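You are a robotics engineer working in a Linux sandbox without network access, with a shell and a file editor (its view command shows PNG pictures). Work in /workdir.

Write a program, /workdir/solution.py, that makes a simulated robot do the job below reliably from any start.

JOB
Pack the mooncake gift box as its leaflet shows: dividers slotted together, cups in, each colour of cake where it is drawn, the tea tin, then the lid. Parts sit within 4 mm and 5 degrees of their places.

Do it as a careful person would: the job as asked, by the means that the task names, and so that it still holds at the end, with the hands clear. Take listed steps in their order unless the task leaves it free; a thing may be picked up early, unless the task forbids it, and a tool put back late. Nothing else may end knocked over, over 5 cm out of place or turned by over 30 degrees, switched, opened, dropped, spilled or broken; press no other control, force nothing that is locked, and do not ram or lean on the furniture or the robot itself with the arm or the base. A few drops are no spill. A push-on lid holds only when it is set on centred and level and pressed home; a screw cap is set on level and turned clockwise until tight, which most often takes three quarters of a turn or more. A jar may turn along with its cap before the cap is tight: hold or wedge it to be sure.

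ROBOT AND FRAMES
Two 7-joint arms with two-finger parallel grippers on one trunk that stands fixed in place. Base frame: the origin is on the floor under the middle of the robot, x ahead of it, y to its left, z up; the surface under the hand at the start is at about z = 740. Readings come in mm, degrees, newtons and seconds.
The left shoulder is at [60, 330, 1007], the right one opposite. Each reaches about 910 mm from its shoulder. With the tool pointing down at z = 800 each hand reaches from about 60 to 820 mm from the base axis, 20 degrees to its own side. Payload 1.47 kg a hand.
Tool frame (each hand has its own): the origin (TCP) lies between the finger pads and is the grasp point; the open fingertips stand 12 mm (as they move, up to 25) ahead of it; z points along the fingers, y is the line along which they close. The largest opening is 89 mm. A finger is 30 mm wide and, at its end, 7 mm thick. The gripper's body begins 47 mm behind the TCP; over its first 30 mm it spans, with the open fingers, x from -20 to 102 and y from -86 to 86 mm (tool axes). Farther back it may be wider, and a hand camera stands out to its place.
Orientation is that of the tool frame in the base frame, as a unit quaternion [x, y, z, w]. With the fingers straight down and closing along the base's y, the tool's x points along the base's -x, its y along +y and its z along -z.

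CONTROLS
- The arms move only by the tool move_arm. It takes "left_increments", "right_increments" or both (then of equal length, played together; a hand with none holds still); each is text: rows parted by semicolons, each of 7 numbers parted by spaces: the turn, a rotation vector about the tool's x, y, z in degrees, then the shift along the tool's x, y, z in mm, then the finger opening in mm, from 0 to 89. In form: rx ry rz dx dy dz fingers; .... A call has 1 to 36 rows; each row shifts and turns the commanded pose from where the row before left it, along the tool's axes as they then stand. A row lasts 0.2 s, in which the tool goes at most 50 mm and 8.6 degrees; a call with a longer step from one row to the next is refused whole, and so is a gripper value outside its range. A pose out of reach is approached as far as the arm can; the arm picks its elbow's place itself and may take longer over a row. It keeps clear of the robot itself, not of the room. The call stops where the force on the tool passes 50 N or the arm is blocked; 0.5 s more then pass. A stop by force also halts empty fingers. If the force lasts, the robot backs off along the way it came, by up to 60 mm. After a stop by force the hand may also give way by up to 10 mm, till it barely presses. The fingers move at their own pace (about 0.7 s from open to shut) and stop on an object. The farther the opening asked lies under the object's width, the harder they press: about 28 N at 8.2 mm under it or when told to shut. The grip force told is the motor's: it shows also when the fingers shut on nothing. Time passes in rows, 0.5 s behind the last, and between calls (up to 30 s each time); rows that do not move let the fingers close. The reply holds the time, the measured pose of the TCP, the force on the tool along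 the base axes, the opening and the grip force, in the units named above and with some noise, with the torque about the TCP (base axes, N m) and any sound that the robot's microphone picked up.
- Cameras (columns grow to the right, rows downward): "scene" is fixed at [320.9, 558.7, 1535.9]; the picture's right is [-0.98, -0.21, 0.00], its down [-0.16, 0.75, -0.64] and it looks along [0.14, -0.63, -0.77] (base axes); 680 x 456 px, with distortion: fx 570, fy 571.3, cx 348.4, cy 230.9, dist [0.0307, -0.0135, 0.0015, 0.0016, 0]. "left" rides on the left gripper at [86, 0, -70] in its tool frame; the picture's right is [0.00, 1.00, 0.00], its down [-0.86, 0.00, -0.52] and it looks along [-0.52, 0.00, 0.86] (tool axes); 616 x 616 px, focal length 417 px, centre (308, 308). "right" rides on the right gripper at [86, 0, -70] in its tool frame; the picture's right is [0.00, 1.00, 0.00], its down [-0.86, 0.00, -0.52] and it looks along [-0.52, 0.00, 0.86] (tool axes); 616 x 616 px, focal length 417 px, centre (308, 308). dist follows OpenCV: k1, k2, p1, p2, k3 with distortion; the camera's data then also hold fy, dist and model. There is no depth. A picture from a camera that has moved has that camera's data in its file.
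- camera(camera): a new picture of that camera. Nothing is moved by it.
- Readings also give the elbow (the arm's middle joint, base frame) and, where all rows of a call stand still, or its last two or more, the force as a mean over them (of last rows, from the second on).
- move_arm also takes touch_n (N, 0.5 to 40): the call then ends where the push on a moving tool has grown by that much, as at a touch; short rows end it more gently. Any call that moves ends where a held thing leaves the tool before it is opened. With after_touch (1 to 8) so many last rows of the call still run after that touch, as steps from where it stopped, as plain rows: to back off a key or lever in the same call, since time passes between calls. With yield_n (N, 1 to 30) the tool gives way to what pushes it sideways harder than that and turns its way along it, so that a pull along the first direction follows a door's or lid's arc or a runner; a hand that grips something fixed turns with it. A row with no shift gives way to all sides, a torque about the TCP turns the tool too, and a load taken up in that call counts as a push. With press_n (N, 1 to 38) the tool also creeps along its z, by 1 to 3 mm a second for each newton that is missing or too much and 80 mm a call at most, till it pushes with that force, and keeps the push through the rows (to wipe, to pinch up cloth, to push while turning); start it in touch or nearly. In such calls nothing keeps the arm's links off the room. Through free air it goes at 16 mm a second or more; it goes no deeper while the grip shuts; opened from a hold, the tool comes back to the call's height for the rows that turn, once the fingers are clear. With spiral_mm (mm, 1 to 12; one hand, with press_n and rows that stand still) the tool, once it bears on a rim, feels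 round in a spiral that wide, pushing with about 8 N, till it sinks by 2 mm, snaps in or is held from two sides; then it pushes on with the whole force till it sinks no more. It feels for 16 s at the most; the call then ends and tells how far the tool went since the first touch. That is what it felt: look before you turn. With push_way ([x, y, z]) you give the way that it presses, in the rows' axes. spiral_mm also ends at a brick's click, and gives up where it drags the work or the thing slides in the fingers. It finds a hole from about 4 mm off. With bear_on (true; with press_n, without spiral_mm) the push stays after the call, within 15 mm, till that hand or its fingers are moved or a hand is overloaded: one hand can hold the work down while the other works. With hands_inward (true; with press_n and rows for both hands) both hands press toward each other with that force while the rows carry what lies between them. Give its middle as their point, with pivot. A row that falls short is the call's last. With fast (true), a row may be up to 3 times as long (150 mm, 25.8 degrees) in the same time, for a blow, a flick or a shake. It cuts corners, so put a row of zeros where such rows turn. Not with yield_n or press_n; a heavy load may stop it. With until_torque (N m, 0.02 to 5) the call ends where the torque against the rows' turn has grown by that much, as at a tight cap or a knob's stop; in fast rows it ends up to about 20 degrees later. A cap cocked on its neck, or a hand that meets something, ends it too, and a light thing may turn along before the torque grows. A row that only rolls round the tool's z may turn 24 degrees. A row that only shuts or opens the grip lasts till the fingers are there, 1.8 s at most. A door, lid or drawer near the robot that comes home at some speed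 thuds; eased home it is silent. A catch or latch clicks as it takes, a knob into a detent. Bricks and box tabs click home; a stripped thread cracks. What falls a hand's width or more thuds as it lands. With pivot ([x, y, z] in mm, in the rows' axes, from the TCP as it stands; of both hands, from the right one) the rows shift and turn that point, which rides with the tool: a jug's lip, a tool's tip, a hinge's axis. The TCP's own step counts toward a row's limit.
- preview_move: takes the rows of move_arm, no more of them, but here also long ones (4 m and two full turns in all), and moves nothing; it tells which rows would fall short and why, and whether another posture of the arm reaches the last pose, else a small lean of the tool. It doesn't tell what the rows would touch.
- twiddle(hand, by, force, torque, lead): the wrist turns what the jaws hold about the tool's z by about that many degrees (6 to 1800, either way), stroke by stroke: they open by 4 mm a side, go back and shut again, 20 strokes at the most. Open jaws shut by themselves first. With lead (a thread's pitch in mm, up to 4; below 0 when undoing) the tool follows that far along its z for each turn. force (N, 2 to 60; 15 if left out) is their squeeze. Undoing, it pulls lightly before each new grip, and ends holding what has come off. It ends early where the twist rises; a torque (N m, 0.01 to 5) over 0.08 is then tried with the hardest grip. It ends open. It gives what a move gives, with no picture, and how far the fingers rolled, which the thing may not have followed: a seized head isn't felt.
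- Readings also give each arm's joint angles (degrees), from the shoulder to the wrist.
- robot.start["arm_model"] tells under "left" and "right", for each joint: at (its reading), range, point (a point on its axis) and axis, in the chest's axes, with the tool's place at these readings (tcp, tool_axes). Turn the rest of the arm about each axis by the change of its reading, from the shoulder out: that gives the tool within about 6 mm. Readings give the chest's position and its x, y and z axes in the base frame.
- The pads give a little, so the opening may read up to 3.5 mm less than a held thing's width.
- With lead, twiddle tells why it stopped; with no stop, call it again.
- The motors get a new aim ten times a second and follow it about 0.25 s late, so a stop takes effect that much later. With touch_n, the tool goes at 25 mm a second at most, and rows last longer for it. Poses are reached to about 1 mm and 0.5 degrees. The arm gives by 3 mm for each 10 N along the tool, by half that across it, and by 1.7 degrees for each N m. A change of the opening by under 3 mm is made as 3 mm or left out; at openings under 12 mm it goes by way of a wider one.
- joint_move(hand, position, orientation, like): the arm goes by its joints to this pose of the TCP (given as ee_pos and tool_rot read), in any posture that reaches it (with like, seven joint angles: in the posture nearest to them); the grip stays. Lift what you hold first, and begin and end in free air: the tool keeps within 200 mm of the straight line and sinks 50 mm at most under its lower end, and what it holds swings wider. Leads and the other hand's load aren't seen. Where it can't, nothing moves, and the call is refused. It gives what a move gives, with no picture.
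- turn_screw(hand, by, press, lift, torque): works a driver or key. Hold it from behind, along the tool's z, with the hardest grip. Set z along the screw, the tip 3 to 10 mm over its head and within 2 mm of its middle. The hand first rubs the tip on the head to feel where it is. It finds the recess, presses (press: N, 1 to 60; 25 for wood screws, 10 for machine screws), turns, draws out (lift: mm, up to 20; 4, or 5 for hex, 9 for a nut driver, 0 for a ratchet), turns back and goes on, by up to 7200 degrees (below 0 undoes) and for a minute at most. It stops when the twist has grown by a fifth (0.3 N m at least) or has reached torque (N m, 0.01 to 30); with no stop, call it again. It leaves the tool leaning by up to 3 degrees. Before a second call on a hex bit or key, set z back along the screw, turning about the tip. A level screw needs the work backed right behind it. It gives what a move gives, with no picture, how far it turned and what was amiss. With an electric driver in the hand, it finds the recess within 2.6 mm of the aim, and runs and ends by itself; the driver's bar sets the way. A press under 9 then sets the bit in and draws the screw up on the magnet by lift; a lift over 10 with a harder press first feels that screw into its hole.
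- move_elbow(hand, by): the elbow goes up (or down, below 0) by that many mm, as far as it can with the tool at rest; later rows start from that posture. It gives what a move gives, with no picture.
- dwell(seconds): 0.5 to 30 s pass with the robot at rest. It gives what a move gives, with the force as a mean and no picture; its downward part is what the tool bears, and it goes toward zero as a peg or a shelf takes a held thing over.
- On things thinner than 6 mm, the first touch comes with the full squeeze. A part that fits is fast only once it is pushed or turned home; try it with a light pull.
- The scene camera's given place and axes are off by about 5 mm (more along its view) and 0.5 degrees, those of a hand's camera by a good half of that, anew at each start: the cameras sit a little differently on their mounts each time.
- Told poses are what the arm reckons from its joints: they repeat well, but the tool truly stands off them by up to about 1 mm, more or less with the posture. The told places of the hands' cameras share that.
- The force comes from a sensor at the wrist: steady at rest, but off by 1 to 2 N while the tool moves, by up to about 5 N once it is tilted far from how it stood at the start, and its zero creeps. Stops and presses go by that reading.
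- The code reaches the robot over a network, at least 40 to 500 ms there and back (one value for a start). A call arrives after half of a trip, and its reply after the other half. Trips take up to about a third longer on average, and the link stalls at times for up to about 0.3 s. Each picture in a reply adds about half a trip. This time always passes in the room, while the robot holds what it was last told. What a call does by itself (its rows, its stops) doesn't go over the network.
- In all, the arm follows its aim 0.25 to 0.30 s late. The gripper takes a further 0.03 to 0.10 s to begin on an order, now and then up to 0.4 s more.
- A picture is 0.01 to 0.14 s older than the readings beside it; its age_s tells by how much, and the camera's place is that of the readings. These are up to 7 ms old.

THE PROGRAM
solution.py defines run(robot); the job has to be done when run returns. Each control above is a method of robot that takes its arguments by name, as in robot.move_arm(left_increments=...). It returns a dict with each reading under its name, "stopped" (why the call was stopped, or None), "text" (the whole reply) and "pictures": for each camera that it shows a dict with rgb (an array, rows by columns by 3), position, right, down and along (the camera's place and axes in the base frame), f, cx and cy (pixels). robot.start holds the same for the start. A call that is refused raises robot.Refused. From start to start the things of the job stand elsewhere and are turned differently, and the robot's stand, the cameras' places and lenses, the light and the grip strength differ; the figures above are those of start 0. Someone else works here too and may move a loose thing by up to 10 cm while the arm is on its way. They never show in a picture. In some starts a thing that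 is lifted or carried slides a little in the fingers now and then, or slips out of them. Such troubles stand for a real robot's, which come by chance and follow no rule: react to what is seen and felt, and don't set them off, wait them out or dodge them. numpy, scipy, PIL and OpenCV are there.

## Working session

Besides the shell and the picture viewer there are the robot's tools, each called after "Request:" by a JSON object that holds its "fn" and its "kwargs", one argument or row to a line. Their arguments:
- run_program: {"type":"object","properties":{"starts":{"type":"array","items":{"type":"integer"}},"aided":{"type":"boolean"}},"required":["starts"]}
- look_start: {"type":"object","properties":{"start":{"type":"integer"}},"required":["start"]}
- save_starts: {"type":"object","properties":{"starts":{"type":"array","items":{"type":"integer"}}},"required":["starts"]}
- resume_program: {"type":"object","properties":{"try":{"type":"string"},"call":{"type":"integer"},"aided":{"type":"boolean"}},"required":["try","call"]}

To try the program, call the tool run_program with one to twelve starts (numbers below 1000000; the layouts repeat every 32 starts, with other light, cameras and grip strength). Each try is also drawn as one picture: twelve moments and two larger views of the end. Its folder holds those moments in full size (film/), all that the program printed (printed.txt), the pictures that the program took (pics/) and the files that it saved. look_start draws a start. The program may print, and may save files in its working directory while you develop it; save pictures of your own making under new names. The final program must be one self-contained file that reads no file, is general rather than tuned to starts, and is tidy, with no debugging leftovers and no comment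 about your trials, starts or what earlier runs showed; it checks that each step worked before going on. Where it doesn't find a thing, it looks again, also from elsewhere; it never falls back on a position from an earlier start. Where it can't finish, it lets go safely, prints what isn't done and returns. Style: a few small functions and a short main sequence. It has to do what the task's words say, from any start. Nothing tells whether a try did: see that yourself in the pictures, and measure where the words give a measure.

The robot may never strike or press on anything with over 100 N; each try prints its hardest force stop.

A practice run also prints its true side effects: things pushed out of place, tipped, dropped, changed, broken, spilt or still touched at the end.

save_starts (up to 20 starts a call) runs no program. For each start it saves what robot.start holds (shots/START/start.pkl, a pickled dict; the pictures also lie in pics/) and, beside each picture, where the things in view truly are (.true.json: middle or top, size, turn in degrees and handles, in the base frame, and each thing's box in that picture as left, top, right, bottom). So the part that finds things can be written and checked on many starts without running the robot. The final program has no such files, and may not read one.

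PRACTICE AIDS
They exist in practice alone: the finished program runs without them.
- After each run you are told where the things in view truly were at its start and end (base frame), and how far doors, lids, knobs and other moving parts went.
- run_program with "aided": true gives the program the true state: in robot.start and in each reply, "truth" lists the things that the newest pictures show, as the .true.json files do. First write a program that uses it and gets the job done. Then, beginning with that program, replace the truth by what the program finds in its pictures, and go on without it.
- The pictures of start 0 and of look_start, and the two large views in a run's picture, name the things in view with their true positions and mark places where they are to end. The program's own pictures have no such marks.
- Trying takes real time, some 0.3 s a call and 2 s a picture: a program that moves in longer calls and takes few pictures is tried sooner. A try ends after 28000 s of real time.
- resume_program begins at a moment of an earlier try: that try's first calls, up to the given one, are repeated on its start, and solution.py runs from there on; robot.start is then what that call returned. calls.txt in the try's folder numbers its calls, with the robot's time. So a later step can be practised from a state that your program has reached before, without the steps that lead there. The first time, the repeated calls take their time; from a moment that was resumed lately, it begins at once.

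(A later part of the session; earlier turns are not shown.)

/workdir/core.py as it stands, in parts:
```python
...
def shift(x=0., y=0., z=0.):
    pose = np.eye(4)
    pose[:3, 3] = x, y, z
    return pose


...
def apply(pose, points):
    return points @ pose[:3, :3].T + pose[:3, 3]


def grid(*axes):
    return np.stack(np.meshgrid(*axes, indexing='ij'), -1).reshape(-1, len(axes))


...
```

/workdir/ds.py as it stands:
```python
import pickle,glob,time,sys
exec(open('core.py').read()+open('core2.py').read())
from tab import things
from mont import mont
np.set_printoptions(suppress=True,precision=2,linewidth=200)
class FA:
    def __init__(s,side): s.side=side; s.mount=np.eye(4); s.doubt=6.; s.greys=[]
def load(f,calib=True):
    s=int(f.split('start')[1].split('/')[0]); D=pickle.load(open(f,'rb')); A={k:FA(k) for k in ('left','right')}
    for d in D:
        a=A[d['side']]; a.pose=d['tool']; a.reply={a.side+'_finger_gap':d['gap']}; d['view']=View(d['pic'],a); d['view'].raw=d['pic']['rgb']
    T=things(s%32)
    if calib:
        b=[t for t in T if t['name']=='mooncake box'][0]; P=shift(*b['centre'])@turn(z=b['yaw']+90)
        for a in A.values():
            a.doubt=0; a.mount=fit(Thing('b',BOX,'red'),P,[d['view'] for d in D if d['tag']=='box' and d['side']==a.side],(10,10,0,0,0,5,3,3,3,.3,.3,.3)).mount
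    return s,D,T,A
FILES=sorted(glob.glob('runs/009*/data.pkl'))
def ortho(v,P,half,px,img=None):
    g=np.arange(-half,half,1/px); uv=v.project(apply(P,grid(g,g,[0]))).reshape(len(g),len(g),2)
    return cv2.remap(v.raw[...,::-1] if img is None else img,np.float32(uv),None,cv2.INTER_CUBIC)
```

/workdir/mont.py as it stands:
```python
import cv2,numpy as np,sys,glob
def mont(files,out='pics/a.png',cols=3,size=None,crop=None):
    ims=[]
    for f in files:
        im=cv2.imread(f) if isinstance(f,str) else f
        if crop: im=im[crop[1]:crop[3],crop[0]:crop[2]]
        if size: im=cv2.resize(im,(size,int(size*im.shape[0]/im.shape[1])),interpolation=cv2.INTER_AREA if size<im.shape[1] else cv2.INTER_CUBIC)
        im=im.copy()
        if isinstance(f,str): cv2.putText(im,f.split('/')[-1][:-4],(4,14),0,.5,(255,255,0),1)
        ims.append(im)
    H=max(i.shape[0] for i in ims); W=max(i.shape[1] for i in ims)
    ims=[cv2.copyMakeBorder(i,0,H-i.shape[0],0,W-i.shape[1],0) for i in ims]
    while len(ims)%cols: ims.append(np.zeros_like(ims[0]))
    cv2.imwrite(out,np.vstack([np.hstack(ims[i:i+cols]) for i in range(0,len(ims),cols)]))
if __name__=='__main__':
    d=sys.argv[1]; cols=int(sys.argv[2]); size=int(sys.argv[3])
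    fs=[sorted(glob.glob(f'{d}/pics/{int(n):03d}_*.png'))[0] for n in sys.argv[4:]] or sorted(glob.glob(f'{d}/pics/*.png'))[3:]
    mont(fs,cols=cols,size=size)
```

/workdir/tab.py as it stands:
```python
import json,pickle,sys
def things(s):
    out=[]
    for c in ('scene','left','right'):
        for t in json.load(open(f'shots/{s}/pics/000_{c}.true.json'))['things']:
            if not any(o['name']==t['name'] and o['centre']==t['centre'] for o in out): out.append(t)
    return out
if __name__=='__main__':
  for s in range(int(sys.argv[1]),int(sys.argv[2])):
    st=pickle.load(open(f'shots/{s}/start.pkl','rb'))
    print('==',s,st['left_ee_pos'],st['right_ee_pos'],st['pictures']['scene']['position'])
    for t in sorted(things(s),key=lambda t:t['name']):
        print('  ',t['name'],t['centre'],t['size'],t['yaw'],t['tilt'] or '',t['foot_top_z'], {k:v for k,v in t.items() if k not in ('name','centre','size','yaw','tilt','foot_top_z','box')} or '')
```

```bash
cd /workdir && python3 - <<'E'
from ds import *
st=pickle.load(open('shots/0/start.pkl','rb')); print(st['arm_model']['right']['range'])
ims=[]
for s in range(32):
    st=pickle.load(open(f'shots/{s}/start.pkl','rb')); pic=st['pictures']['scene']
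    for side in ('left','right'):
        P=shift(*st[side+'_ee_pos']); P[:3,:3]=Rotation.from_quat(st[side+'_tool_rot']).as_matrix()
        def pr(p):
            d=apply(P,np.array(p,float))-pic['position']; z=d@pic['along']; return np.stack([d@pic['right']/z*pic['f']+pic['cx'],d@pic['down']/z*pic['f']+pic['cy']],-1)
        c=pr([[30,0,-70]])[0]
        if 90<c[0]<590 and 90<c[1]<366:
            im=cv2.resize(pic['rgb'][...,::-1],None,fx=2,fy=2,interpolation=cv2.INTER_CUBIC)
            for blk,col in ((((-25,110),(-35,35),(-100,-45)),(0,255,0)),(((-20,20),(-86,86),(-77,-47)),(0,255,255))):
                g=grid(*blk); u=np.int32(pr(g)*2)
                for i in range(8):
                    for j in range(i):
                        if (g[i]!=g[j]).sum()==1: cv2.line(im,tuple(u[i]),tuple(u[j]),col,1)
            ims.append(cv2.getRectSubPix(im,(460,460),tuple(c*2)))
print(len(ims)); mont(ims[:12],cols=4)
E
```

```text
[[-175.0, 175.0], [-116.0, 118.0], [-175.0, 175.0], [-3.0, 181.0], [-175.0, 175.0], [-95.0, 178.0], [-175.0, 175.0]]
39
```

View /workdir/pics/a.png

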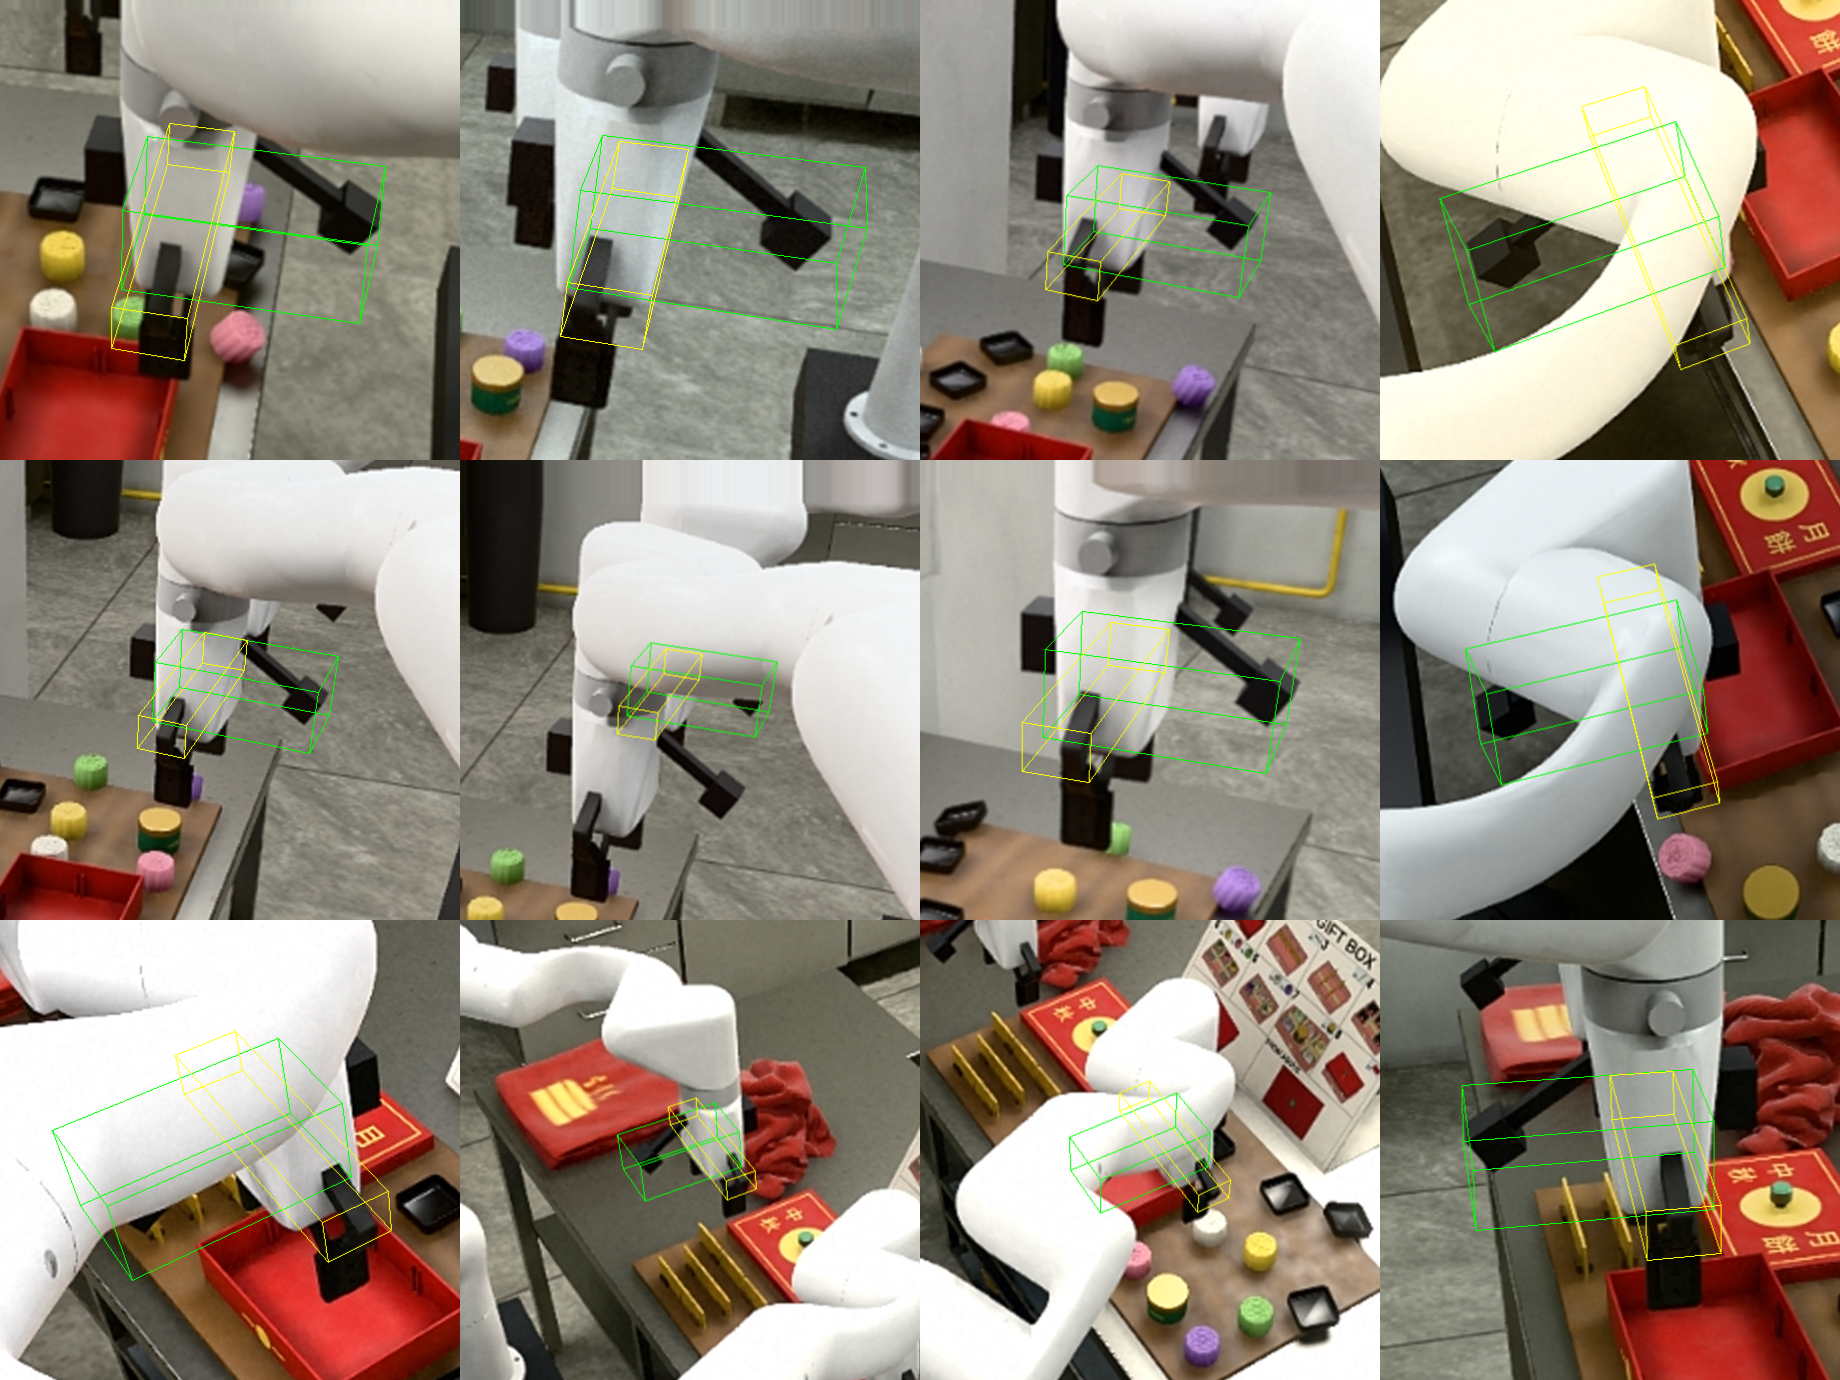

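```bash
cd /workdir && ls && cat core.py
```

```text
col0.py
col1.py
core.py
core2.py
data0.py
ds.py
leaf0.py
lib0.py
mont.py
motion0.py
pics
runs
shots
solution.py
start0
t1.py
t2.py
t3.py
t4.py
t5.py
t6.py
t7.py
t8.py
t9.py
tab.py
tab2.py
vision0.py
vision1.py
"""Packs the mooncake gift box: dividers, cups, cakes, tea tin, lid.

Things are found by fitting their known shapes to the hand cameras' pictures. Each part is then moved
until a fresh look shows it in its place. Poses are 4x4 matrices; units are mm, degrees and newtons.
"""
from collections import namedtuple
from itertools import product

import cv2
import numpy as np
from numpy.linalg import inv, norm
from scipy import ndimage
from scipy.spatial.transform import Rotation


class Trouble(Exception):
    """A step did not work; look again before going on."""


# ---------------------------------------------------------------- geometry

def shift(x=0., y=0., z=0.):
    pose = np.eye(4)
    pose[:3, 3] = x, y, z
    return pose


def turn(x=0., y=0., z=0.):
    pose = np.eye(4)
    pose[:3, :3] = cv2.Rodrigues(np.radians([float(x), y, z]))[0]
    return pose


def angles(pose):
    return np.degrees(cv2.Rodrigues(pose[:3, :3])[0][:, 0])


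def tilt_and_yaw(pose):
    """Splits a pose's turn into a tilt about the base's x and y, and a yaw about its own z."""
    axis = np.array([-pose[1, 2], pose[0, 2]])
    tilt = axis * np.degrees(np.arccos(np.clip(pose[2, 2], -1, 1))) / max(norm(axis), 1e-9)
    upright = turn(*-tilt) @ pose
    return tilt, np.degrees(np.arctan2(upright[1, 0], upright[0, 0]))


def apply(pose, points):
    return points @ pose[:3, :3].T + pose[:3, 3]


def grid(*axes):
    return np.stack(np.meshgrid(*axes, indexing='ij'), -1).reshape(-1, len(axes))


DOWN = turn(y=180)

# ---------------------------------------------------------------- the kit

TABLE = 740.

# size, corner radius, outline rings (height from -1 to 1, inset), wall if hollow, turn that leaves it the same,
# openings (to come in, to hold, to let go), holds (along it, depth under its top, spin), fall when let go
Kind = namedtuple('Kind', 'size corner rings wall symmetry gaps holds fall',
                  defaults=(0, ((-1, 0), (1, 0)), 0, 180, (), (), 0))
BOARD = Kind((340, 740, 12))
BOX = Kind((152, 222, 48), wall=3)
LID = Kind((161, 231, 19), symmetry=360, gaps=(50, 0, 40), holds=[(0, -9, spin) for spin in (0, 90, 180, 270)])
LONG = Kind((214, 3, 36), gaps=(20, 0, 15), holds=((0, 15, 0),))
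SHORT = Kind((144, 3, 36), gaps=(20, 0, 15), holds=((25, 15, 0), (-25, 15, 0)))
CUP = Kind((57, 57, 18), 9, ((-1, 2.2), (1, 1.2)), 2, 90, (18, 34, 22), ((0, 11.5, 0),))
CAKE = Kind((46, 46, 31), 23, ((-1, .5), (.62, .1), (1, 2.5)), 0, 22.5, (62, 41, 50), ((0, 19, 0), (0, 13.5, 0)))
TIN = Kind((53.2, 53.2, 41), 26.6, ((-1, 1.3), (.5, 0), (1, 0)), 0, 22.5, (70, 50, 59), ((0, 18, 0), (0, 7, 0)), 3.5)

# The leaflet's plan, about the box's middle: x away from the emblem, y to the left.
CELLS = {'yellow': (37.25, -73), 'pink': (37.25, 0), 'green': (37.25, 73),
         'white': (-37.25, -73), 'purple': (-37.25, 73)}
TIN_CELL = (-37.25, 0)

# hue range, saturation range, value range, share of brightness to ignore at edges
COLOURS = {'wood': (13, 36, .18, .75, 45, 255, .5), 'red': (-12, 12, .48, 1, 40, 255, 1),
           'yellow': (37, 62, .33, 1, 70, 255, .5), 'teal': (62, 185, .2, 1, 22, 255, .5),
           'green': (66, 125, .24, 1, 50, 255, .5), 'pink': (-45, -8, .15, .62, 70, 255, .5),
           'purple': (240, 305, .2, 1, 45, 255, .5), 'white': (0, 360, 0, .2, 100, 255, 0),
           'black': (0, 360, 0, 1, 0, 48, 0), 'sheen': (25, 62, .12, 1, 215, 255, .5)}


class Thing:
    """A rounded block about its middle; goal is its place in the packed box."""

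    def __init__(self, name, kind, *colours, goal=None):
        self.name, self.kind, self.colours, self.goal = name, kind, colours, goal
        self.pose, self.packed = None, False
        self.half = np.array(kind.size) / 2
        arcs = np.radians(np.linspace(0, 90, 7) + 90 * np.arange(4)[:, None])
        spokes = np.dstack([np.cos(arcs), np.sin(arcs)])
        hubs = np.array([[[1, 1]], [[-1, 1]], [[-1, -1]], [[1, -1]]]) * (self.half[:2] - kind.corner)
        self.points = np.unique([(*p, z * self.half[2]) for z, inset in kind.rings
                                 for p in (hubs + (kind.corner - inset) * spokes).reshape(-1, 2)], axis=0)

    def beside(self, points):
        """Distance outside the footprint, for points in the thing's own frame."""
        q = np.abs(points[..., :2]) - self.half[:2] + self.kind.corner
        return norm(np.maximum(q, 0), axis=-1) + np.minimum(q.max(-1), 0) - self.kind.corner

    def distance(self, points, pose=None):
        """Distance of points in the base frame from the thing; below zero inside it."""
        points = apply(inv(self.pose if pose is None else pose), points)
        side, z = self.beside(points), points[..., 2]
        over = np.abs(z) - self.half[2]
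        solid = np.hypot(np.maximum(side, 0), np.maximum(over, 0)) + np.minimum(np.maximum(side, over), 0)
        if not self.kind.wall:
            return solid
        return np.maximum(solid, np.minimum(-side, z + self.half[2]) - self.kind.wall)

    def covers(self, points, margin=0.):
        return self.beside(apply(inv(self.pose), points)) < margin


def parts_in_order():
    parts = [Thing('long divider', LONG, 'yellow', goal=shift(z=-2) @ turn(z=90))]
    parts += [Thing('short divider', SHORT, 'yellow', goal=shift(0, y, -2)) for y in (-36.5, 36.5)]
    parts += [Thing(f'cup for the {c} cake', CUP, 'black', goal=shift(*xy, -11)) for c, xy in CELLS.items()]
    parts += [Thing(f'{c} cake', CAKE, c, goal=shift(*xy, -2.5)) for c, xy in CELLS.items()]
    return parts + [Thing('tea tin', TIN, 'yellow', 'teal', 'sheen', goal=shift(*TIN_CELL, .5)),
                    Thing('lid', LID, 'red', goal=shift(z=17.5))]


# ---------------------------------------------------------------- the hands

def tip(gap):
    """How far the fingertips stand ahead of the TCP."""
    return np.interp(gap, [0, 15, 30, 46, 57, 70, 89], [24, 24.8, 24.4, 22.6, 20.7, 17.7, 12])


def finger_blocks(gap):
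    """Both fingers as blocks (x, y and z ranges in the tool frame): pad, its back, linkage."""
    pad, end = gap / 2, tip(gap)
    return [block for s in (-1, 1) for block in (((-15, 15), (s * pad, s * (pad + 7)), (end - 42, end)),
                                                 ((-9, 9), (s * pad, s * (pad + 12.5)), (end - 45, end - 9)),
                                                 ((-15, 15), (s * pad, s * 86), (-50, end - 40)))]


def hand_points(gap):
    blocks = finger_blocks(gap) + [((-25, 110), (-90, 90), (-77, -37)), ((-65, 120), (-50, 50), (-150, -75))]
    return np.vstack([grid(*(np.linspace(a, b, int(abs(b - a) / spacing) + 2) for a, b in block))
                      for block, spacing in zip(blocks, (5, 7, 18) * 2 + (25, 40))])


class Arm:
    def __init__(self, robot, side):
        self.robot, self.side = robot, side
        self.sign = 1 if side == 'left' else -1
        self.shoulder = np.add(robot.start['chest position'], robot.start['arm_model'][side]['point'][0])
        self.rest = shift(400, 400 * self.sign, 1080) @ turn(z=-90 * self.sign) @ DOWN
        self.gap, self.parked = 89, False
        self.mount, self.doubt, self.greys = np.eye(4), 6., []
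        self.read(robot.start)
        self.aim = self.pose

    def read(self, reply):
        self.reply = reply
        self.pose = shift(*reply[self.side + '_ee_pos'])
        self.pose[:3, :3] = Rotation.from_quat(reply[self.side + '_tool_rot']).as_matrix()

    def posture(self, pose):
        """The wrist's bearing from the shoulder, its roll from there, and how far the arm is stretched."""
        up = -pose[:3, 2]
        wrist = pose[:3, 3] + 247 * up - self.shoulder
        bearing = np.degrees(np.arctan2(wrist[1], wrist[0]))
        roll = (tilt_and_yaw(pose @ DOWN)[1] - bearing) % 360
        return bearing, roll, np.hypot(norm(np.cross(wrist, up)) - 76, wrist @ up)

    def reaches(self, pose):
        _, roll, stretch = self.posture(pose)
        return 25 < roll < 335 and 200 < stretch < 628 and -pose[2, 2] > .7

    def coordinates(self, pose):
        """Position, tilt, and the yaw counted so that no way leads through the wrist's stop."""
        return np.r_[pose[:3, 3], tilt_and_yaw(pose @ DOWN)[0], sum(self.posture(pose)[:2])]

    def effort(self, start, end):
        way = self.coordinates(end) - self.coordinates(start)
        return norm(way[:3]) / 300 + norm(way[3:]) / 60

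    def rows(self, poses, step):
        rows, last = [], self.aim
        for pose in poses:
            a, b = self.coordinates(last), self.coordinates(pose)
            count = int(max(norm((b - a)[:3]) / step, norm((b - a)[3:]) / 8)) + 1
            for q in np.linspace(a, b, count + 1)[1:]:
                pose = shift(*q[:3]) @ turn(*q[3:5]) @ turn(z=q[5]) @ DOWN
                change, last = inv(last) @ pose, pose
                rows.append(' '.join(f'{v:.3f}' for v in (*angles(change), *change[:3, 3], self.gap)))
        return rows

    def move(self, *poses, gap=None, step=40, **options):
        """Goes through the poses. False if a touch ended it; Trouble if anything else did."""
        self.gap, self.parked = self.gap if gap is None else gap, False
        rows = self.rows(poses, step)
        for i in range(0, len(rows), 36):
            self.read(self.robot.move_arm(**{self.side + '_increments': ';'.join(rows[i:i + 36])}, **options))
            if self.reply['stopped']:
                break
        miss, stop = inv(poses[-1]) @ self.pose, self.reply['stopped']
        if not stop and norm(miss[:3, 3]) < 5:
            self.aim = poses[-1] @ shift(*.3 * miss[:3, 3]) @ turn(*.3 * angles(miss))
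            return True
        self.aim = self.pose
        if stop and 'as was asked' in stop:
            return False
        raise Trouble(stop or f'the {self.side} arm fell short')

    def settle(self, pose, **options):
        """Goes to a pose and corrects what is left over."""
        for _ in range(4):
            if not self.move(pose, **options):
                return False
            if norm((self.pose - pose)[:2, 3]) < .35:
                break
            self.aim = self.pose
        return True

    def grip(self, gap):
        self.gap = gap
        self.read(self.robot.move_arm(**{self.side + '_increments': ';'.join([f'0 0 0 0 0 0 {gap}'] * 3)}))

    def park(self):
        if not self.parked:
            if self.pose[2, 3] < 890:
                self.move(shift(z=900 - self.aim[2, 3]) @ self.aim)
            self.read(self.robot.joint_move(hand=self.side, position=self.rest[:3, 3].tolist(),
                                            orientation=Rotation.from_matrix(self.rest[:3, :3]).as_quat().tolist(),
                                            like=[0, -10, 0, 110, 0, 80, 90]))
            self.aim, self.parked = self.pose, True

    def look(self):
        self.read(self.robot.camera(camera=self.side))
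        return View(self.reply['pictures'][self.side], self)


# ---------------------------------------------------------------- seeing

class View:
    """A picture from a hand camera, with the fingers masked out."""

    def __init__(self, picture, arm):
        self.arm, self.f, self.centre = arm, picture['f'], np.array([picture['cx'], picture['cy']])
        self.told = shift(*picture['position'])
        self.told[:3, :3] = np.transpose([picture['right'], picture['down'], picture['along']])
        rgb = cv2.GaussianBlur(np.float32(picture['rgb']), (0, 0), .7)
        if len(arm.greys) < 2:
            pixels = rgb[:365:4, ::4].reshape(-1, 3)
            pixels = pixels[(pixels.max(1) < 240) & (pixels.min(1) > np.maximum(70, .7 * pixels.max(1)))]
            arm.greys.append(pixels / pixels.mean(1, keepdims=True))
        balance = np.median(np.vstack([np.float32([1, 1, 1])] + arm.greys), 0)
        self.tone, self.masks = np.sqrt(rgb + 4), {}
        self.hsv = cv2.cvtColor(np.minimum(rgb / balance, 255), cv2.COLOR_RGB2HSV)
        self.hsv[rgb.min(2) > 235, 1] = 0
        self.free = np.ones(rgb.shape[:2], np.float32)
        for block in finger_blocks(arm.reply[arm.side + '_finger_gap']):
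            cv2.fillConvexPoly(self.free, cv2.convexHull(np.int32(self.project(apply(arm.pose, grid(*block))))), 0)
        self.free = cv2.erode(self.free, np.ones((15, 15)))
        self.free[-20:] = 0

    def eye(self):
        return (self.told @ self.arm.mount)[:3, 3]

    def project(self, points, change=np.eye(4)):
        q = apply(inv(self.told @ self.arm.mount @ change), points)
        return self.centre + self.f * q[..., :2] / np.maximum(q[..., 2:], 1)

    def mask(self, colours):
        if colours not in self.masks:
            h, s, v = cv2.split(self.hsv)
            self.masks[colours] = np.float32(np.any(
                [((h - h0) % 360 <= h1 - h0) & (s >= s0) & (s <= s1) & (v >= v0) & (v <= v1)
                 for h0, h1, s0, s1, v0, v1, _ in map(COLOURS.get, colours)], axis=0))
        return self.masks[colours]


def sample(image, pixels):
    return cv2.remap(image, np.float32(pixels), None, cv2.INTER_LINEAR)


def outline(thing, pose, view, change):
    """Points of the thing along its outline in a picture, with outward normals and weights."""
    pixels = view.project(apply(pose, thing.points), change)
    a = cv2.convexHull(np.float32(pixels), returnPoints=False)[:, 0]
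    b = np.roll(a, -1)
    length = norm(pixels[b] - pixels[a], axis=1) + 1e-6
    count = np.ceil(np.minimum(length, 900) ** .6 / 2).astype(int)
    side = np.repeat(np.arange(len(a)), count)
    share = np.concatenate([(np.arange(n) + .5) / n for n in count])[:, None]
    points = thing.points[a[side]] * (1 - share) + thing.points[b[side]] * share
    normals = (pixels[b] - pixels[a])[:, ::-1] * [1, -1] / length[:, None]
    return points, normals[side], np.minimum(length / count / 6, 1)[side]


def hidden(points, eye, screens):
    """Which of the points lie behind one of the screening things."""
    towards = (eye - points) / norm(eye - points, axis=1, keepdims=True)
    rays = points + np.arange(3, 110, 3.)[:, None, None] * towards
    return np.any([thing.distance(rays).min(0) < .5 for thing in screens] + [np.zeros(len(points))], axis=0)


Edges = namedtuple('Edges', 'points normals pixels trust weight')


def edges(thing, pose, view, change, reach, screens):
    """Looks across the outline, up to reach pixels, for where the thing's colour ends."""
    points, normals, weight = outline(thing, pose, view, change)
    pixels = view.project(apply(pose, points), change)
    weight *= (sample(view.free, pixels[None])[0] > .99) & ~hidden(apply(pose, points), view.eye(), screens)
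    t = np.arange(-int(reach) - 5, int(reach) + 6.)
    lines = pixels[:, None] + t[:, None] * normals[:, None]
    contrast = np.eye(3) - COLOURS[thing.colours[0]][-1] / 3
    slope = norm(np.gradient(sample(view.tone, lines), axis=1) @ contrast, axis=2)
    ending = ndimage.correlate1d(sample(view.mask(thing.colours), lines),
                                 np.array([1, 1, 1, .5, 0, -.5, -1, -1, -1]) / 3.5, axis=1)
    peak = (slope == ndimage.maximum_filter1d(slope, 3, axis=1)) & (abs(t) < t[-3]) & (sample(view.free, lines) > .99)
    worth = peak * np.sqrt(slope) * (np.maximum(ending, 0) + .2) * np.exp(-.5 * (t / (reach + 1)) ** 2)
    i, k = np.arange(len(points)), worth.argmax(1).clip(1, len(t) - 2)
    a, b, c = slope[i, k - 1], slope[i, k], slope[i, k + 1]
    offset = t[k] + np.clip((a - c) / np.minimum(2 * (a + c - 2 * b), -1e-6), -.5, .5)
    trust = peak[i, k] * np.minimum(b / .4, 1) * np.clip(1.5 * ending[i, k] + .3, 0, 1)
    return Edges(points, normals, pixels + offset[:, None] * normals, trust * weight, weight)


Fit = namedtuple('Fit', 'score newest pose mount')


def fit(thing, guess, views, spread, screens=()):
    """Moves the thing from a guess until its outline meets the pictures' edges.

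    spread says how far each unknown may go: the thing's shift and turn in its own frame, and then, if
    given, those of the camera on its mount. The scores are the shares of the outline that were met.
    """
    spread = np.r_[spread, np.zeros(12 - len(spread)), .5]
    loose, x = np.flatnonzero(spread), np.zeros(13)
    scales = np.array([view.f / norm(view.eye() - guess[:3, 3]) for view in views])

    def poses(x):
        return guess @ shift(*x[:3]) @ turn(*x[3:6]), shift(*x[6:9]) @ turn(*x[9:12])

    def misses(x):
        pose, change = poses(x)
        return np.concatenate([((view.project(apply(pose, e.points), change) - e.pixels) * e.normals).sum(1)
                               for view, e in zip(views, found)]) + x[12]

    for millimetres in (9, 9, 6, 4, 2.5, 1.5, 1, 1):
        pose, change = poses(x)
        reaches = np.maximum(scales * [max(millimetres, view.arm.doubt) for view in views], 2.5)
        found = [edges(thing, pose, view, change, reach, screens) for view, reach in zip(views, reaches)]
        trust, counts = np.concatenate([e.trust for e in found]), [len(e.trust) for e in found]
        width, miss, step = np.repeat(reaches / 2, counts), misses(x), np.zeros(len(loose))
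        slopes = np.array([misses(x + .01 * np.eye(13)[i]) - miss for i in loose]) / .01
        for _ in range(4):
            weight = trust / (2 * width * (1 + ((miss + step @ slopes) / width) ** 2)) ** 2
            step = -np.linalg.solve(slopes * weight @ slopes.T + np.diag(spread[loose] ** -2),
                                    slopes * weight @ miss + x[loose] / spread[loose] ** 2)
        x[loose] += step
    met = np.split(trust * np.exp(-.35 * (misses(x) / width) ** 2), np.cumsum(counts)[:-1])
    return Fit(sum(m.sum() for m in met) / max(sum(e.weight.sum() for e in found), 12),
               met[-1].sum() / max(found[-1].weight.sum(), 8), *poses(x))


def candidates(thing, views, height, allowed):
    """Level poses at which the pictures, laid flat at that height, look most like the thing."""
    xs, ys = np.arange(150, 1000, 4.), np.arange(-700, 700, 4.)
    ground = grid(xs, ys, [height]).reshape(len(xs), len(ys), 3)
    pixels = [view.project(ground) for view in views]
    seen = sum(sample(view.free, p) for view, p in zip(views, pixels))
    plan = sum(sample(view.mask(thing.colours) * view.free, p) for view, p in zip(views, pixels)) / (seen + .01)
    span = 4. * np.arange(-int(norm(thing.half) / 4) - 6, int(norm(thing.half) / 4) + 7)
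    yaws = [0] if thing.kind.symmetry < 90 else np.arange(0, min(thing.kind.symmetry, 180), 270 / thing.half.max())
    likeness = []
    for yaw in yaws:
        beside = thing.beside(apply(turn(z=-yaw), grid(span, span, [0]))).reshape(len(span), -1)
        inner, outer = (beside > -16) & (beside < max(2 - thing.half.min(), -2)), (beside > 8) & (beside < 20)
        likeness.append(cv2.filter2D(plan, -1, np.float32(inner / inner.sum() - outer / outer.sum())))
    best = np.max(likeness, 0) * allowed(ground)
    while best.max() > .12:
        i, j = np.unravel_index(best.argmax(), best.shape)
        best[norm(ground - ground[i, j], axis=2) < 45] = 0
        yield shift(*ground[i, j]) @ turn(z=yaws[np.argmax([image[i, j] for image in likeness])])
```

```bash
cd /workdir && cat core2.py && cat ds.py t8.py t9.py tab.py mont.py
```

```text
class Bench:
    """What is known of the things on the table."""

    def __init__(self):
        self.board, self.box = Thing('board', BOARD, 'wood'), Thing('box', BOX, 'red')
        self.parts = parts_in_order()

    def others(self, thing):
        return [t for t in [self.box] + self.parts if t is not thing and t.pose is not None]

    def goal(self, part):
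        return self.box.pose @ part.goal

    def rest_height(self, thing, point):
        """Height of the thing's middle if it stands level at this point."""
        if thing.goal is not None and self.box.pose is not None and self.box.covers(point):
            return self.box.pose[2, 3] + thing.goal[2, 3]
        on_board = thing is not self.board and self.board.covers(point, 15)
        return TABLE + on_board * BOARD.size[2] + thing.half[2]

    def best_fit(self, thing, guess, views):
        """Fits the thing as standing level and, for a part, as leaning or raised; level is preferred."""
        point, spin = guess[:3, 3], 20 * (thing.kind.symmetry >= 90)
        screens = [t for t in self.others(thing) if t.kind in (BOX, LONG, SHORT) and t.distance(point) < 60]
        level = shift(*point[:2], self.rest_height(thing, point)) @ turn(z=tilt_and_yaw(guess)[1])
        slides = product(*((0, -13, 13, -26, 26) if half > 70 else (0,) for half in thing.half[:2])) if thing.goal is not None else [(0,0)]
        best = max((fit(thing, level @ shift(*x), views, (10, 10, 0, 0, 0, spin), screens) for x in slides),
                   key=lambda f: f.score)
        if thing.goal is None:
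            return best
        leans = ((25, 0), (-25, 0), (0, 25), (0, -25)) if thing.half.max() < 50 else ()
        loose = max((fit(thing, start, views, (10, 10, 10, 12, 12, spin), screens)
                     for start in [guess] + [level @ turn(*lean) for lean in leans]), key=lambda f: f.score)
        return loose if loose.score > 1.2 * best.score else best

    def put(self, thing, pose):
        if thing.kind in (BOX, LID) and pose[0, 0] < 0:
            pose = pose @ turn(z=180)
        if thing is self.box:
            for part in self.parts:
                if part.packed:
                    part.pose = pose @ inv(thing.pose) @ part.pose
        thing.pose = pose

    def track(self, thing, views):
        """Measures a thing anew near where it is thought to be."""
        found = self.best_fit(thing, thing.pose, views)
        if found.score < .4 or found.newest < .25:
            raise Trouble(f'the {thing.name} is not where it was')
        self.put(thing, found.pose)

    def search(self, thing, views):
        """Seeks a thing all over the board and beside it; True if it was found."""
        def allowed(points):
            taken = [t.covers(points, 12) for t in self.others(thing)
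                     if thing.half.max() > 50 or not (t is self.box or t.packed)]
            return thing is self.board or self.board.covers(points, 110) & ~np.any(taken, axis=0)
        height = TABLE + thing.half[2] + BOARD.size[2] * (thing is not self.board)
        fits = [self.best_fit(thing, guess, views) for _, guess in zip(range(4), candidates(thing, views, height, allowed))]
        fits = [f for f in fits if f.score > .35 and all(t.distance(f.pose[:3, 3]) > 0 for t in self.others(thing))]
        if fits:
            self.put(thing, max(fits, key=lambda f: f.score).pose)
        return bool(fits)

    def clearance(self, points, part=None):
        """How near a hand's points come to the things, the table, and the leaflet behind the board."""
        x, _, z = apply(inv(self.board.pose), points).T
        room = min(points[:, 2].min() - TABLE, (self.board.half[0] + 35 + .45 * z - x).min())
        low = points[points[:, 2] < TABLE + 110]
        for thing in self.others(part):
            near = low[norm(low - thing.pose[:3, 3], axis=1) < norm(thing.half) + 10]
            room = min(room, thing.distance(near).min(initial=10))
        return room

    def free_spots(self, part):
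        """Level poses on the board with room around them, nearest to the box first."""
        points = apply(self.board.pose, grid(np.arange(-135, 136, 45), np.arange(-315, 46, 45), [6 + part.half[2]]))
        points = points[~np.any([t.covers(points, 55) for t in self.others(part)], axis=0)]
        return [shift(*p) for p in sorted(points, key=lambda p: norm(p - self.box.pose[:3, 3]))]


# ---------------------------------------------------------------- planning

HOVER = shift(z=75)  # of a part, along its own axis
PEEK = shift(18)     # of the tool, so that its camera sees the near end of a divider
Plan = namedtuple('Plan', 'cost arm hold start end')


def holds(part, lean):
    """Poses of the tool in the part's frame; a leaning fingertip's corner stays above the part's base."""
    for (along, depth, spin), sign in product(part.kind.holds, {np.sign(lean), -np.sign(lean)}):
        depth = min(depth, part.kind.size[2] - 5 - 15 * np.sin(np.radians(lean)))
        yield depth, (turn(z=spin) @ shift(along, 0, part.half[2] - depth) @ turn(y=sign * lean) @ DOWN
                      @ shift(z=-tip(part.kind.gaps[1])))


def stances(bench, arms, part, pose, hold, gap, margin):
    """The turns of a part's pose at which an arm can come down with this hold, and the room it has."""
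    points = hand_points(gap)
    for spin in np.arange(0, 360, part.kind.symmetry):
        turned = pose @ turn(z=spin)
        able = [arm for arm in arms if arm.reaches(turned @ hold) and arm.reaches(turned @ HOVER @ hold @ PEEK)]
        if able:
            way = np.vstack([apply(turned @ shift(z=z) @ hold, points) for z in (0, 10, 25, 50)])
            room = bench.clearance(way, part)
            if room > margin:
                yield from ((arm, turned, min(room, margin + 4) - margin) for arm in able)


def plan_move(bench, arms, part, start, end):
    """The best way for one arm to take a part from start to end, leaning as little as it can; or None."""
    come_in, _, let_go = part.kind.gaps
    for lean in (0, 15, 30):
        plans = []
        for depth, hold in holds(part, lean):
            ends = list(stances(bench, arms, part, end @ shift(z=part.kind.fall), hold, let_go, .5))
            starts = stances(bench, arms, part, start, hold, come_in, 2) if ends else ()
            for arm, a, room in starts:
                cost = arm.effort(arm.pose, a @ hold) + 2 * arm.parked - room - depth / 5
                plans += [Plan(cost + arm.effort(a @ hold, b @ hold) / 2 - 3 * room, arm, hold, a, b)
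                          for other, b, room in ends if other is arm]
        if plans:
            return min(plans, key=lambda plan: plan.cost)


def plan_step(bench, arms, part):
    """A move to the part's place or, if no one hold serves both ends, to a spot where it is taken anew."""
    goal = bench.goal(part)
    plan = plan_move(bench, arms, part, part.pose, goal)
    for spot in [] if plan or part.half.max() > 50 else bench.free_spots(part)[:10]:
        plan = plan_move(bench, arms, part, spot, goal) and plan_move(bench, arms, part, part.pose, spot)
        if plan:
            break
    if not plan:
        raise Trouble(f'no hand can get at the {part.name}')
    return plan


def viewpoint(bench, arm, thing, yaw):
    """A pose near this yaw from which the arm's camera looks down on all of the thing."""
    offset = shift(-55, -45, -125) if thing.half.max() < 50 else shift(25, -50, -200)
    for away, lean in sorted(product(range(-180, 180, 20), (0, 15, -15, 30, -30)), key=lambda c: abs(c[0]) + 3 * abs(c[1])):
        pose = shift(*thing.pose[:3, 3]) @ turn(z=yaw + away) @ turn(y=lean) @ DOWN @ offset
        if arm.reaches(pose) and bench.clearance(apply(pose, hand_points(89))) > 9:
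            return pose
    raise Trouble(f'the {thing.name} is out of reach')
import pickle,glob,time,sys
exec(open('core.py').read()+open('core2.py').read())
from tab import things
from mont import mont
np.set_printoptions(suppress=True,precision=2,linewidth=200)
class FA:
    def __init__(s,side): s.side=side; s.mount=np.eye(4); s.doubt=6.; s.greys=[]
def load(f,calib=True):
    s=int(f.split('start')[1].split('/')[0]); D=pickle.load(open(f,'rb')); A={k:FA(k) for k in ('left','right')}
    for d in D:
        a=A[d['side']]; a.pose=d['tool']; a.reply={a.side+'_finger_gap':d['gap']}; d['view']=View(d['pic'],a); d['view'].raw=d['pic']['rgb']
    T=things(s%32)
    if calib:
        b=[t for t in T if t['name']=='mooncake box'][0]; P=shift(*b['centre'])@turn(z=b['yaw']+90)
        for a in A.values():
            a.doubt=0; a.mount=fit(Thing('b',BOX,'red'),P,[d['view'] for d in D if d['tag']=='box' and d['side']==a.side],(10,10,0,0,0,5,3,3,3,.3,.3,.3)).mount
    return s,D,T,A
FILES=sorted(glob.glob('runs/009*/data.pkl'))
def ortho(v,P,half,px,img=None):
    g=np.arange(-half,half,1/px); uv=v.project(apply(P,grid(g,g,[0]))).reshape(len(g),len(g),2)
    return cv2.remap(v.raw[...,::-1] if img is None else img,np.float32(uv),None,cv2.INTER_CUBIC)
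from ds import *
seen=set()
def world(s):
    T=things(s); B=Bench(); b=[t for t in T if t['name']=='mooncake box'][0]
    B.box.pose=shift(*b['centre'])@turn(z=b['yaw']+90); B.board.pose=B.box.pose@shift(55,0,-30)
    pool={k:[t for t in T if t['name']==n] for k,n in ((id(LONG),'long divider'),(id(SHORT),'short divider'),(id(CUP),'cake cup'),(id(CAKE),'mooncake'),(id(TIN),'tea tin'),(id(LID),'mooncake box lid'))}
    rng=np.random.default_rng(s)
    for p in B.parts:
        L=pool[id(p.kind)]
        if not L: continue
        t=L.pop(rng.integers(len(L))); c=np.array(t['centre'],float)
        if p.kind is LID: p.pose=shift(*c[:2],761.5)@turn(z=t['yaw']+90); continue
        q=apply(inv(B.board.pose),c); d=np.abs(q[:2])-B.board.half[:2]; k=d.argmax(); o=np.zeros(3); o[k]=np.sign(q[k]); o=B.board.pose[:3,:3]@o
        p.pose=shift(*c)@turn(*np.cross([0,0,1],o)*t['tilt'])@turn(z=t['yaw'])
    return B
class R: pass
if __name__=='__main__':
  for s in range(int(sys.argv[1]),int(sys.argv[2])):
    r=R(); r.start=pickle.load(open(f'shots/{s}/start.pkl','rb')); arms=[Arm(r,'left'),Arm(r,'right')]
    for a in arms: a.pose=a.rest; a.parked=True
    B=world(s); out=[]; t0=time.time()
    for p in B.parts:
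        if p.pose is None: out.append('?'); continue
        txt=''
        for k in range(3):
            try: pl=plan_step(B,arms,p)
            except Trouble: txt+='FAIL'+str(apply(inv(B.box.pose),p.pose[:3,3]).round())+str(p.pose[:3,3])+str(norm(tilt_and_yaw(p.pose)[0]).round()); break
            lean=norm(tilt_and_yaw(pl.hold@DOWN)[0]); txt+=pl.arm.side[0].upper()+(f'{lean:.0f}' if lean>1 else '')
            try: viewpoint(B,pl.arm,p,tilt_and_yaw(pl.start@pl.hold@DOWN)[1])
            except Trouble: txt+='(noview)'
            for a in arms: a.pose=a.rest; a.parked=True
            pl.arm.pose=pl.end@HOVER@pl.hold; pl.arm.parked=False; p.pose=pl.end@shift(z=-p.kind.fall)
            if norm(p.pose[:3,3]-B.goal(p)[:3,3])<1: break
            txt+='>'
        p.pose=B.goal(p); p.packed=True; out.append(txt)
    print(s,' '.join(out[:3]),'|',' '.join(out[3:8]),'|',' '.join(out[8:13]),'|',' '.join(out[13:]),round(time.time()-t0),flush=True)
from t8 import *
for s,c in ((3,(725,-397)),(4,(580,-353)),(5,(803,-311)),(6,(696,-379)),(7,(777,-242)),(10,(763,-296)),(12,(681,18)),(14,(729,-347)),(22,(681,-303)),(29,(722,-209)),(31,(754,-260)),(1,None),(2,None)):
    r=R(); r.start=pickle.load(open(f'shots/{s}/start.pkl','rb')); arms=[Arm(r,'left'),Arm(r,'right')]
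    B=world(s); p=min(B.parts,key=lambda p:norm(p.pose[:2,3]-c)) if c else max(B.parts,key=lambda p:norm(tilt_and_yaw(p.pose)[0])*(p.pose[0,3]>650))
    print(s,p.name,apply(inv(B.box.pose),p.pose[:3,3]).round(),tilt_and_yaw(p.pose),'goal',B.goal(p)[:3,3])
    for lean in (0,15,30,45):
        out=[]
        for depth,hold in holds(p,lean):
            for spin in np.arange(0,360,p.kind.symmetry):
                t=p.pose@turn(z=spin)
                for a in arms:
                    if a.reaches(t@hold) and a.reaches(t@HOVER@hold@PEEK):
                        way=np.vstack([apply(t@shift(z=z)@hold,hand_points(p.kind.gaps[0])) for z in (0,10,25,50)])
                        x,y,z=apply(inv(B.box.pose),way).T
                        out.append((round((240+.7*(z+36)-x).min()),round(min(o.distance(way).min() for o in B.others(p))),round(norm(tilt_and_yaw(t@hold@DOWN)[0])),a.side[0]))
        print('   ',lean,sorted([o for o in out if o[1]>2])[::-1][:3],len(out))
import json,pickle,sys
def things(s):
    out=[]
    for c in ('scene','left','right'):
        for t in json.load(open(f'shots/{s}/pics/000_{c}.true.json'))['things']:
            if not any(o['name']==t['name'] and o['centre']==t['centre'] for o in out): out.append(t)
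    return out
if __name__=='__main__':
  for s in range(int(sys.argv[1]),int(sys.argv[2])):
    st=pickle.load(open(f'shots/{s}/start.pkl','rb'))
    print('==',s,st['left_ee_pos'],st['right_ee_pos'],st['pictures']['scene']['position'])
    for t in sorted(things(s),key=lambda t:t['name']):
        print('  ',t['name'],t['centre'],t['size'],t['yaw'],t['tilt'] or '',t['foot_top_z'], {k:v for k,v in t.items() if k not in ('name','centre','size','yaw','tilt','foot_top_z','box')} or '')
import cv2,numpy as np,sys,glob
def mont(files,out='pics/a.png',cols=3,size=None,crop=None):
    ims=[]
    for f in files:
        im=cv2.imread(f) if isinstance(f,str) else f
        if crop: im=im[crop[1]:crop[3],crop[0]:crop[2]]
        if size: im=cv2.resize(im,(size,int(size*im.shape[0]/im.shape[1])),interpolation=cv2.INTER_AREA if size<im.shape[1] else cv2.INTER_CUBIC)
        im=im.copy()
        if isinstance(f,str): cv2.putText(im,f.split('/')[-1][:-4],(4,14),0,.5,(255,255,0),1)
        ims.append(im)
    H=max(i.shape[0] for i in ims); W=max(i.shape[1] for i in ims)
    ims=[cv2.copyMakeBorder(i,0,H-i.shape[0],0,W-i.shape[1],0) for i in ims]
    while len(ims)%cols: ims.append(np.zeros_like(ims[0]))
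    cv2.imwrite(out,np.vstack([np.hstack(ims[i:i+cols]) for i in range(0,len(ims),cols)]))
if __name__=='__main__':
    d=sys.argv[1]; cols=int(sys.argv[2]); size=int(sys.argv[3])
    fs=[sorted(glob.glob(f'{d}/pics/{int(n):03d}_*.png'))[0] for n in sys.argv[4:]] or sorted(glob.glob(f'{d}/pics/*.png'))[3:]
    mont(fs,cols=cols,size=size)
```

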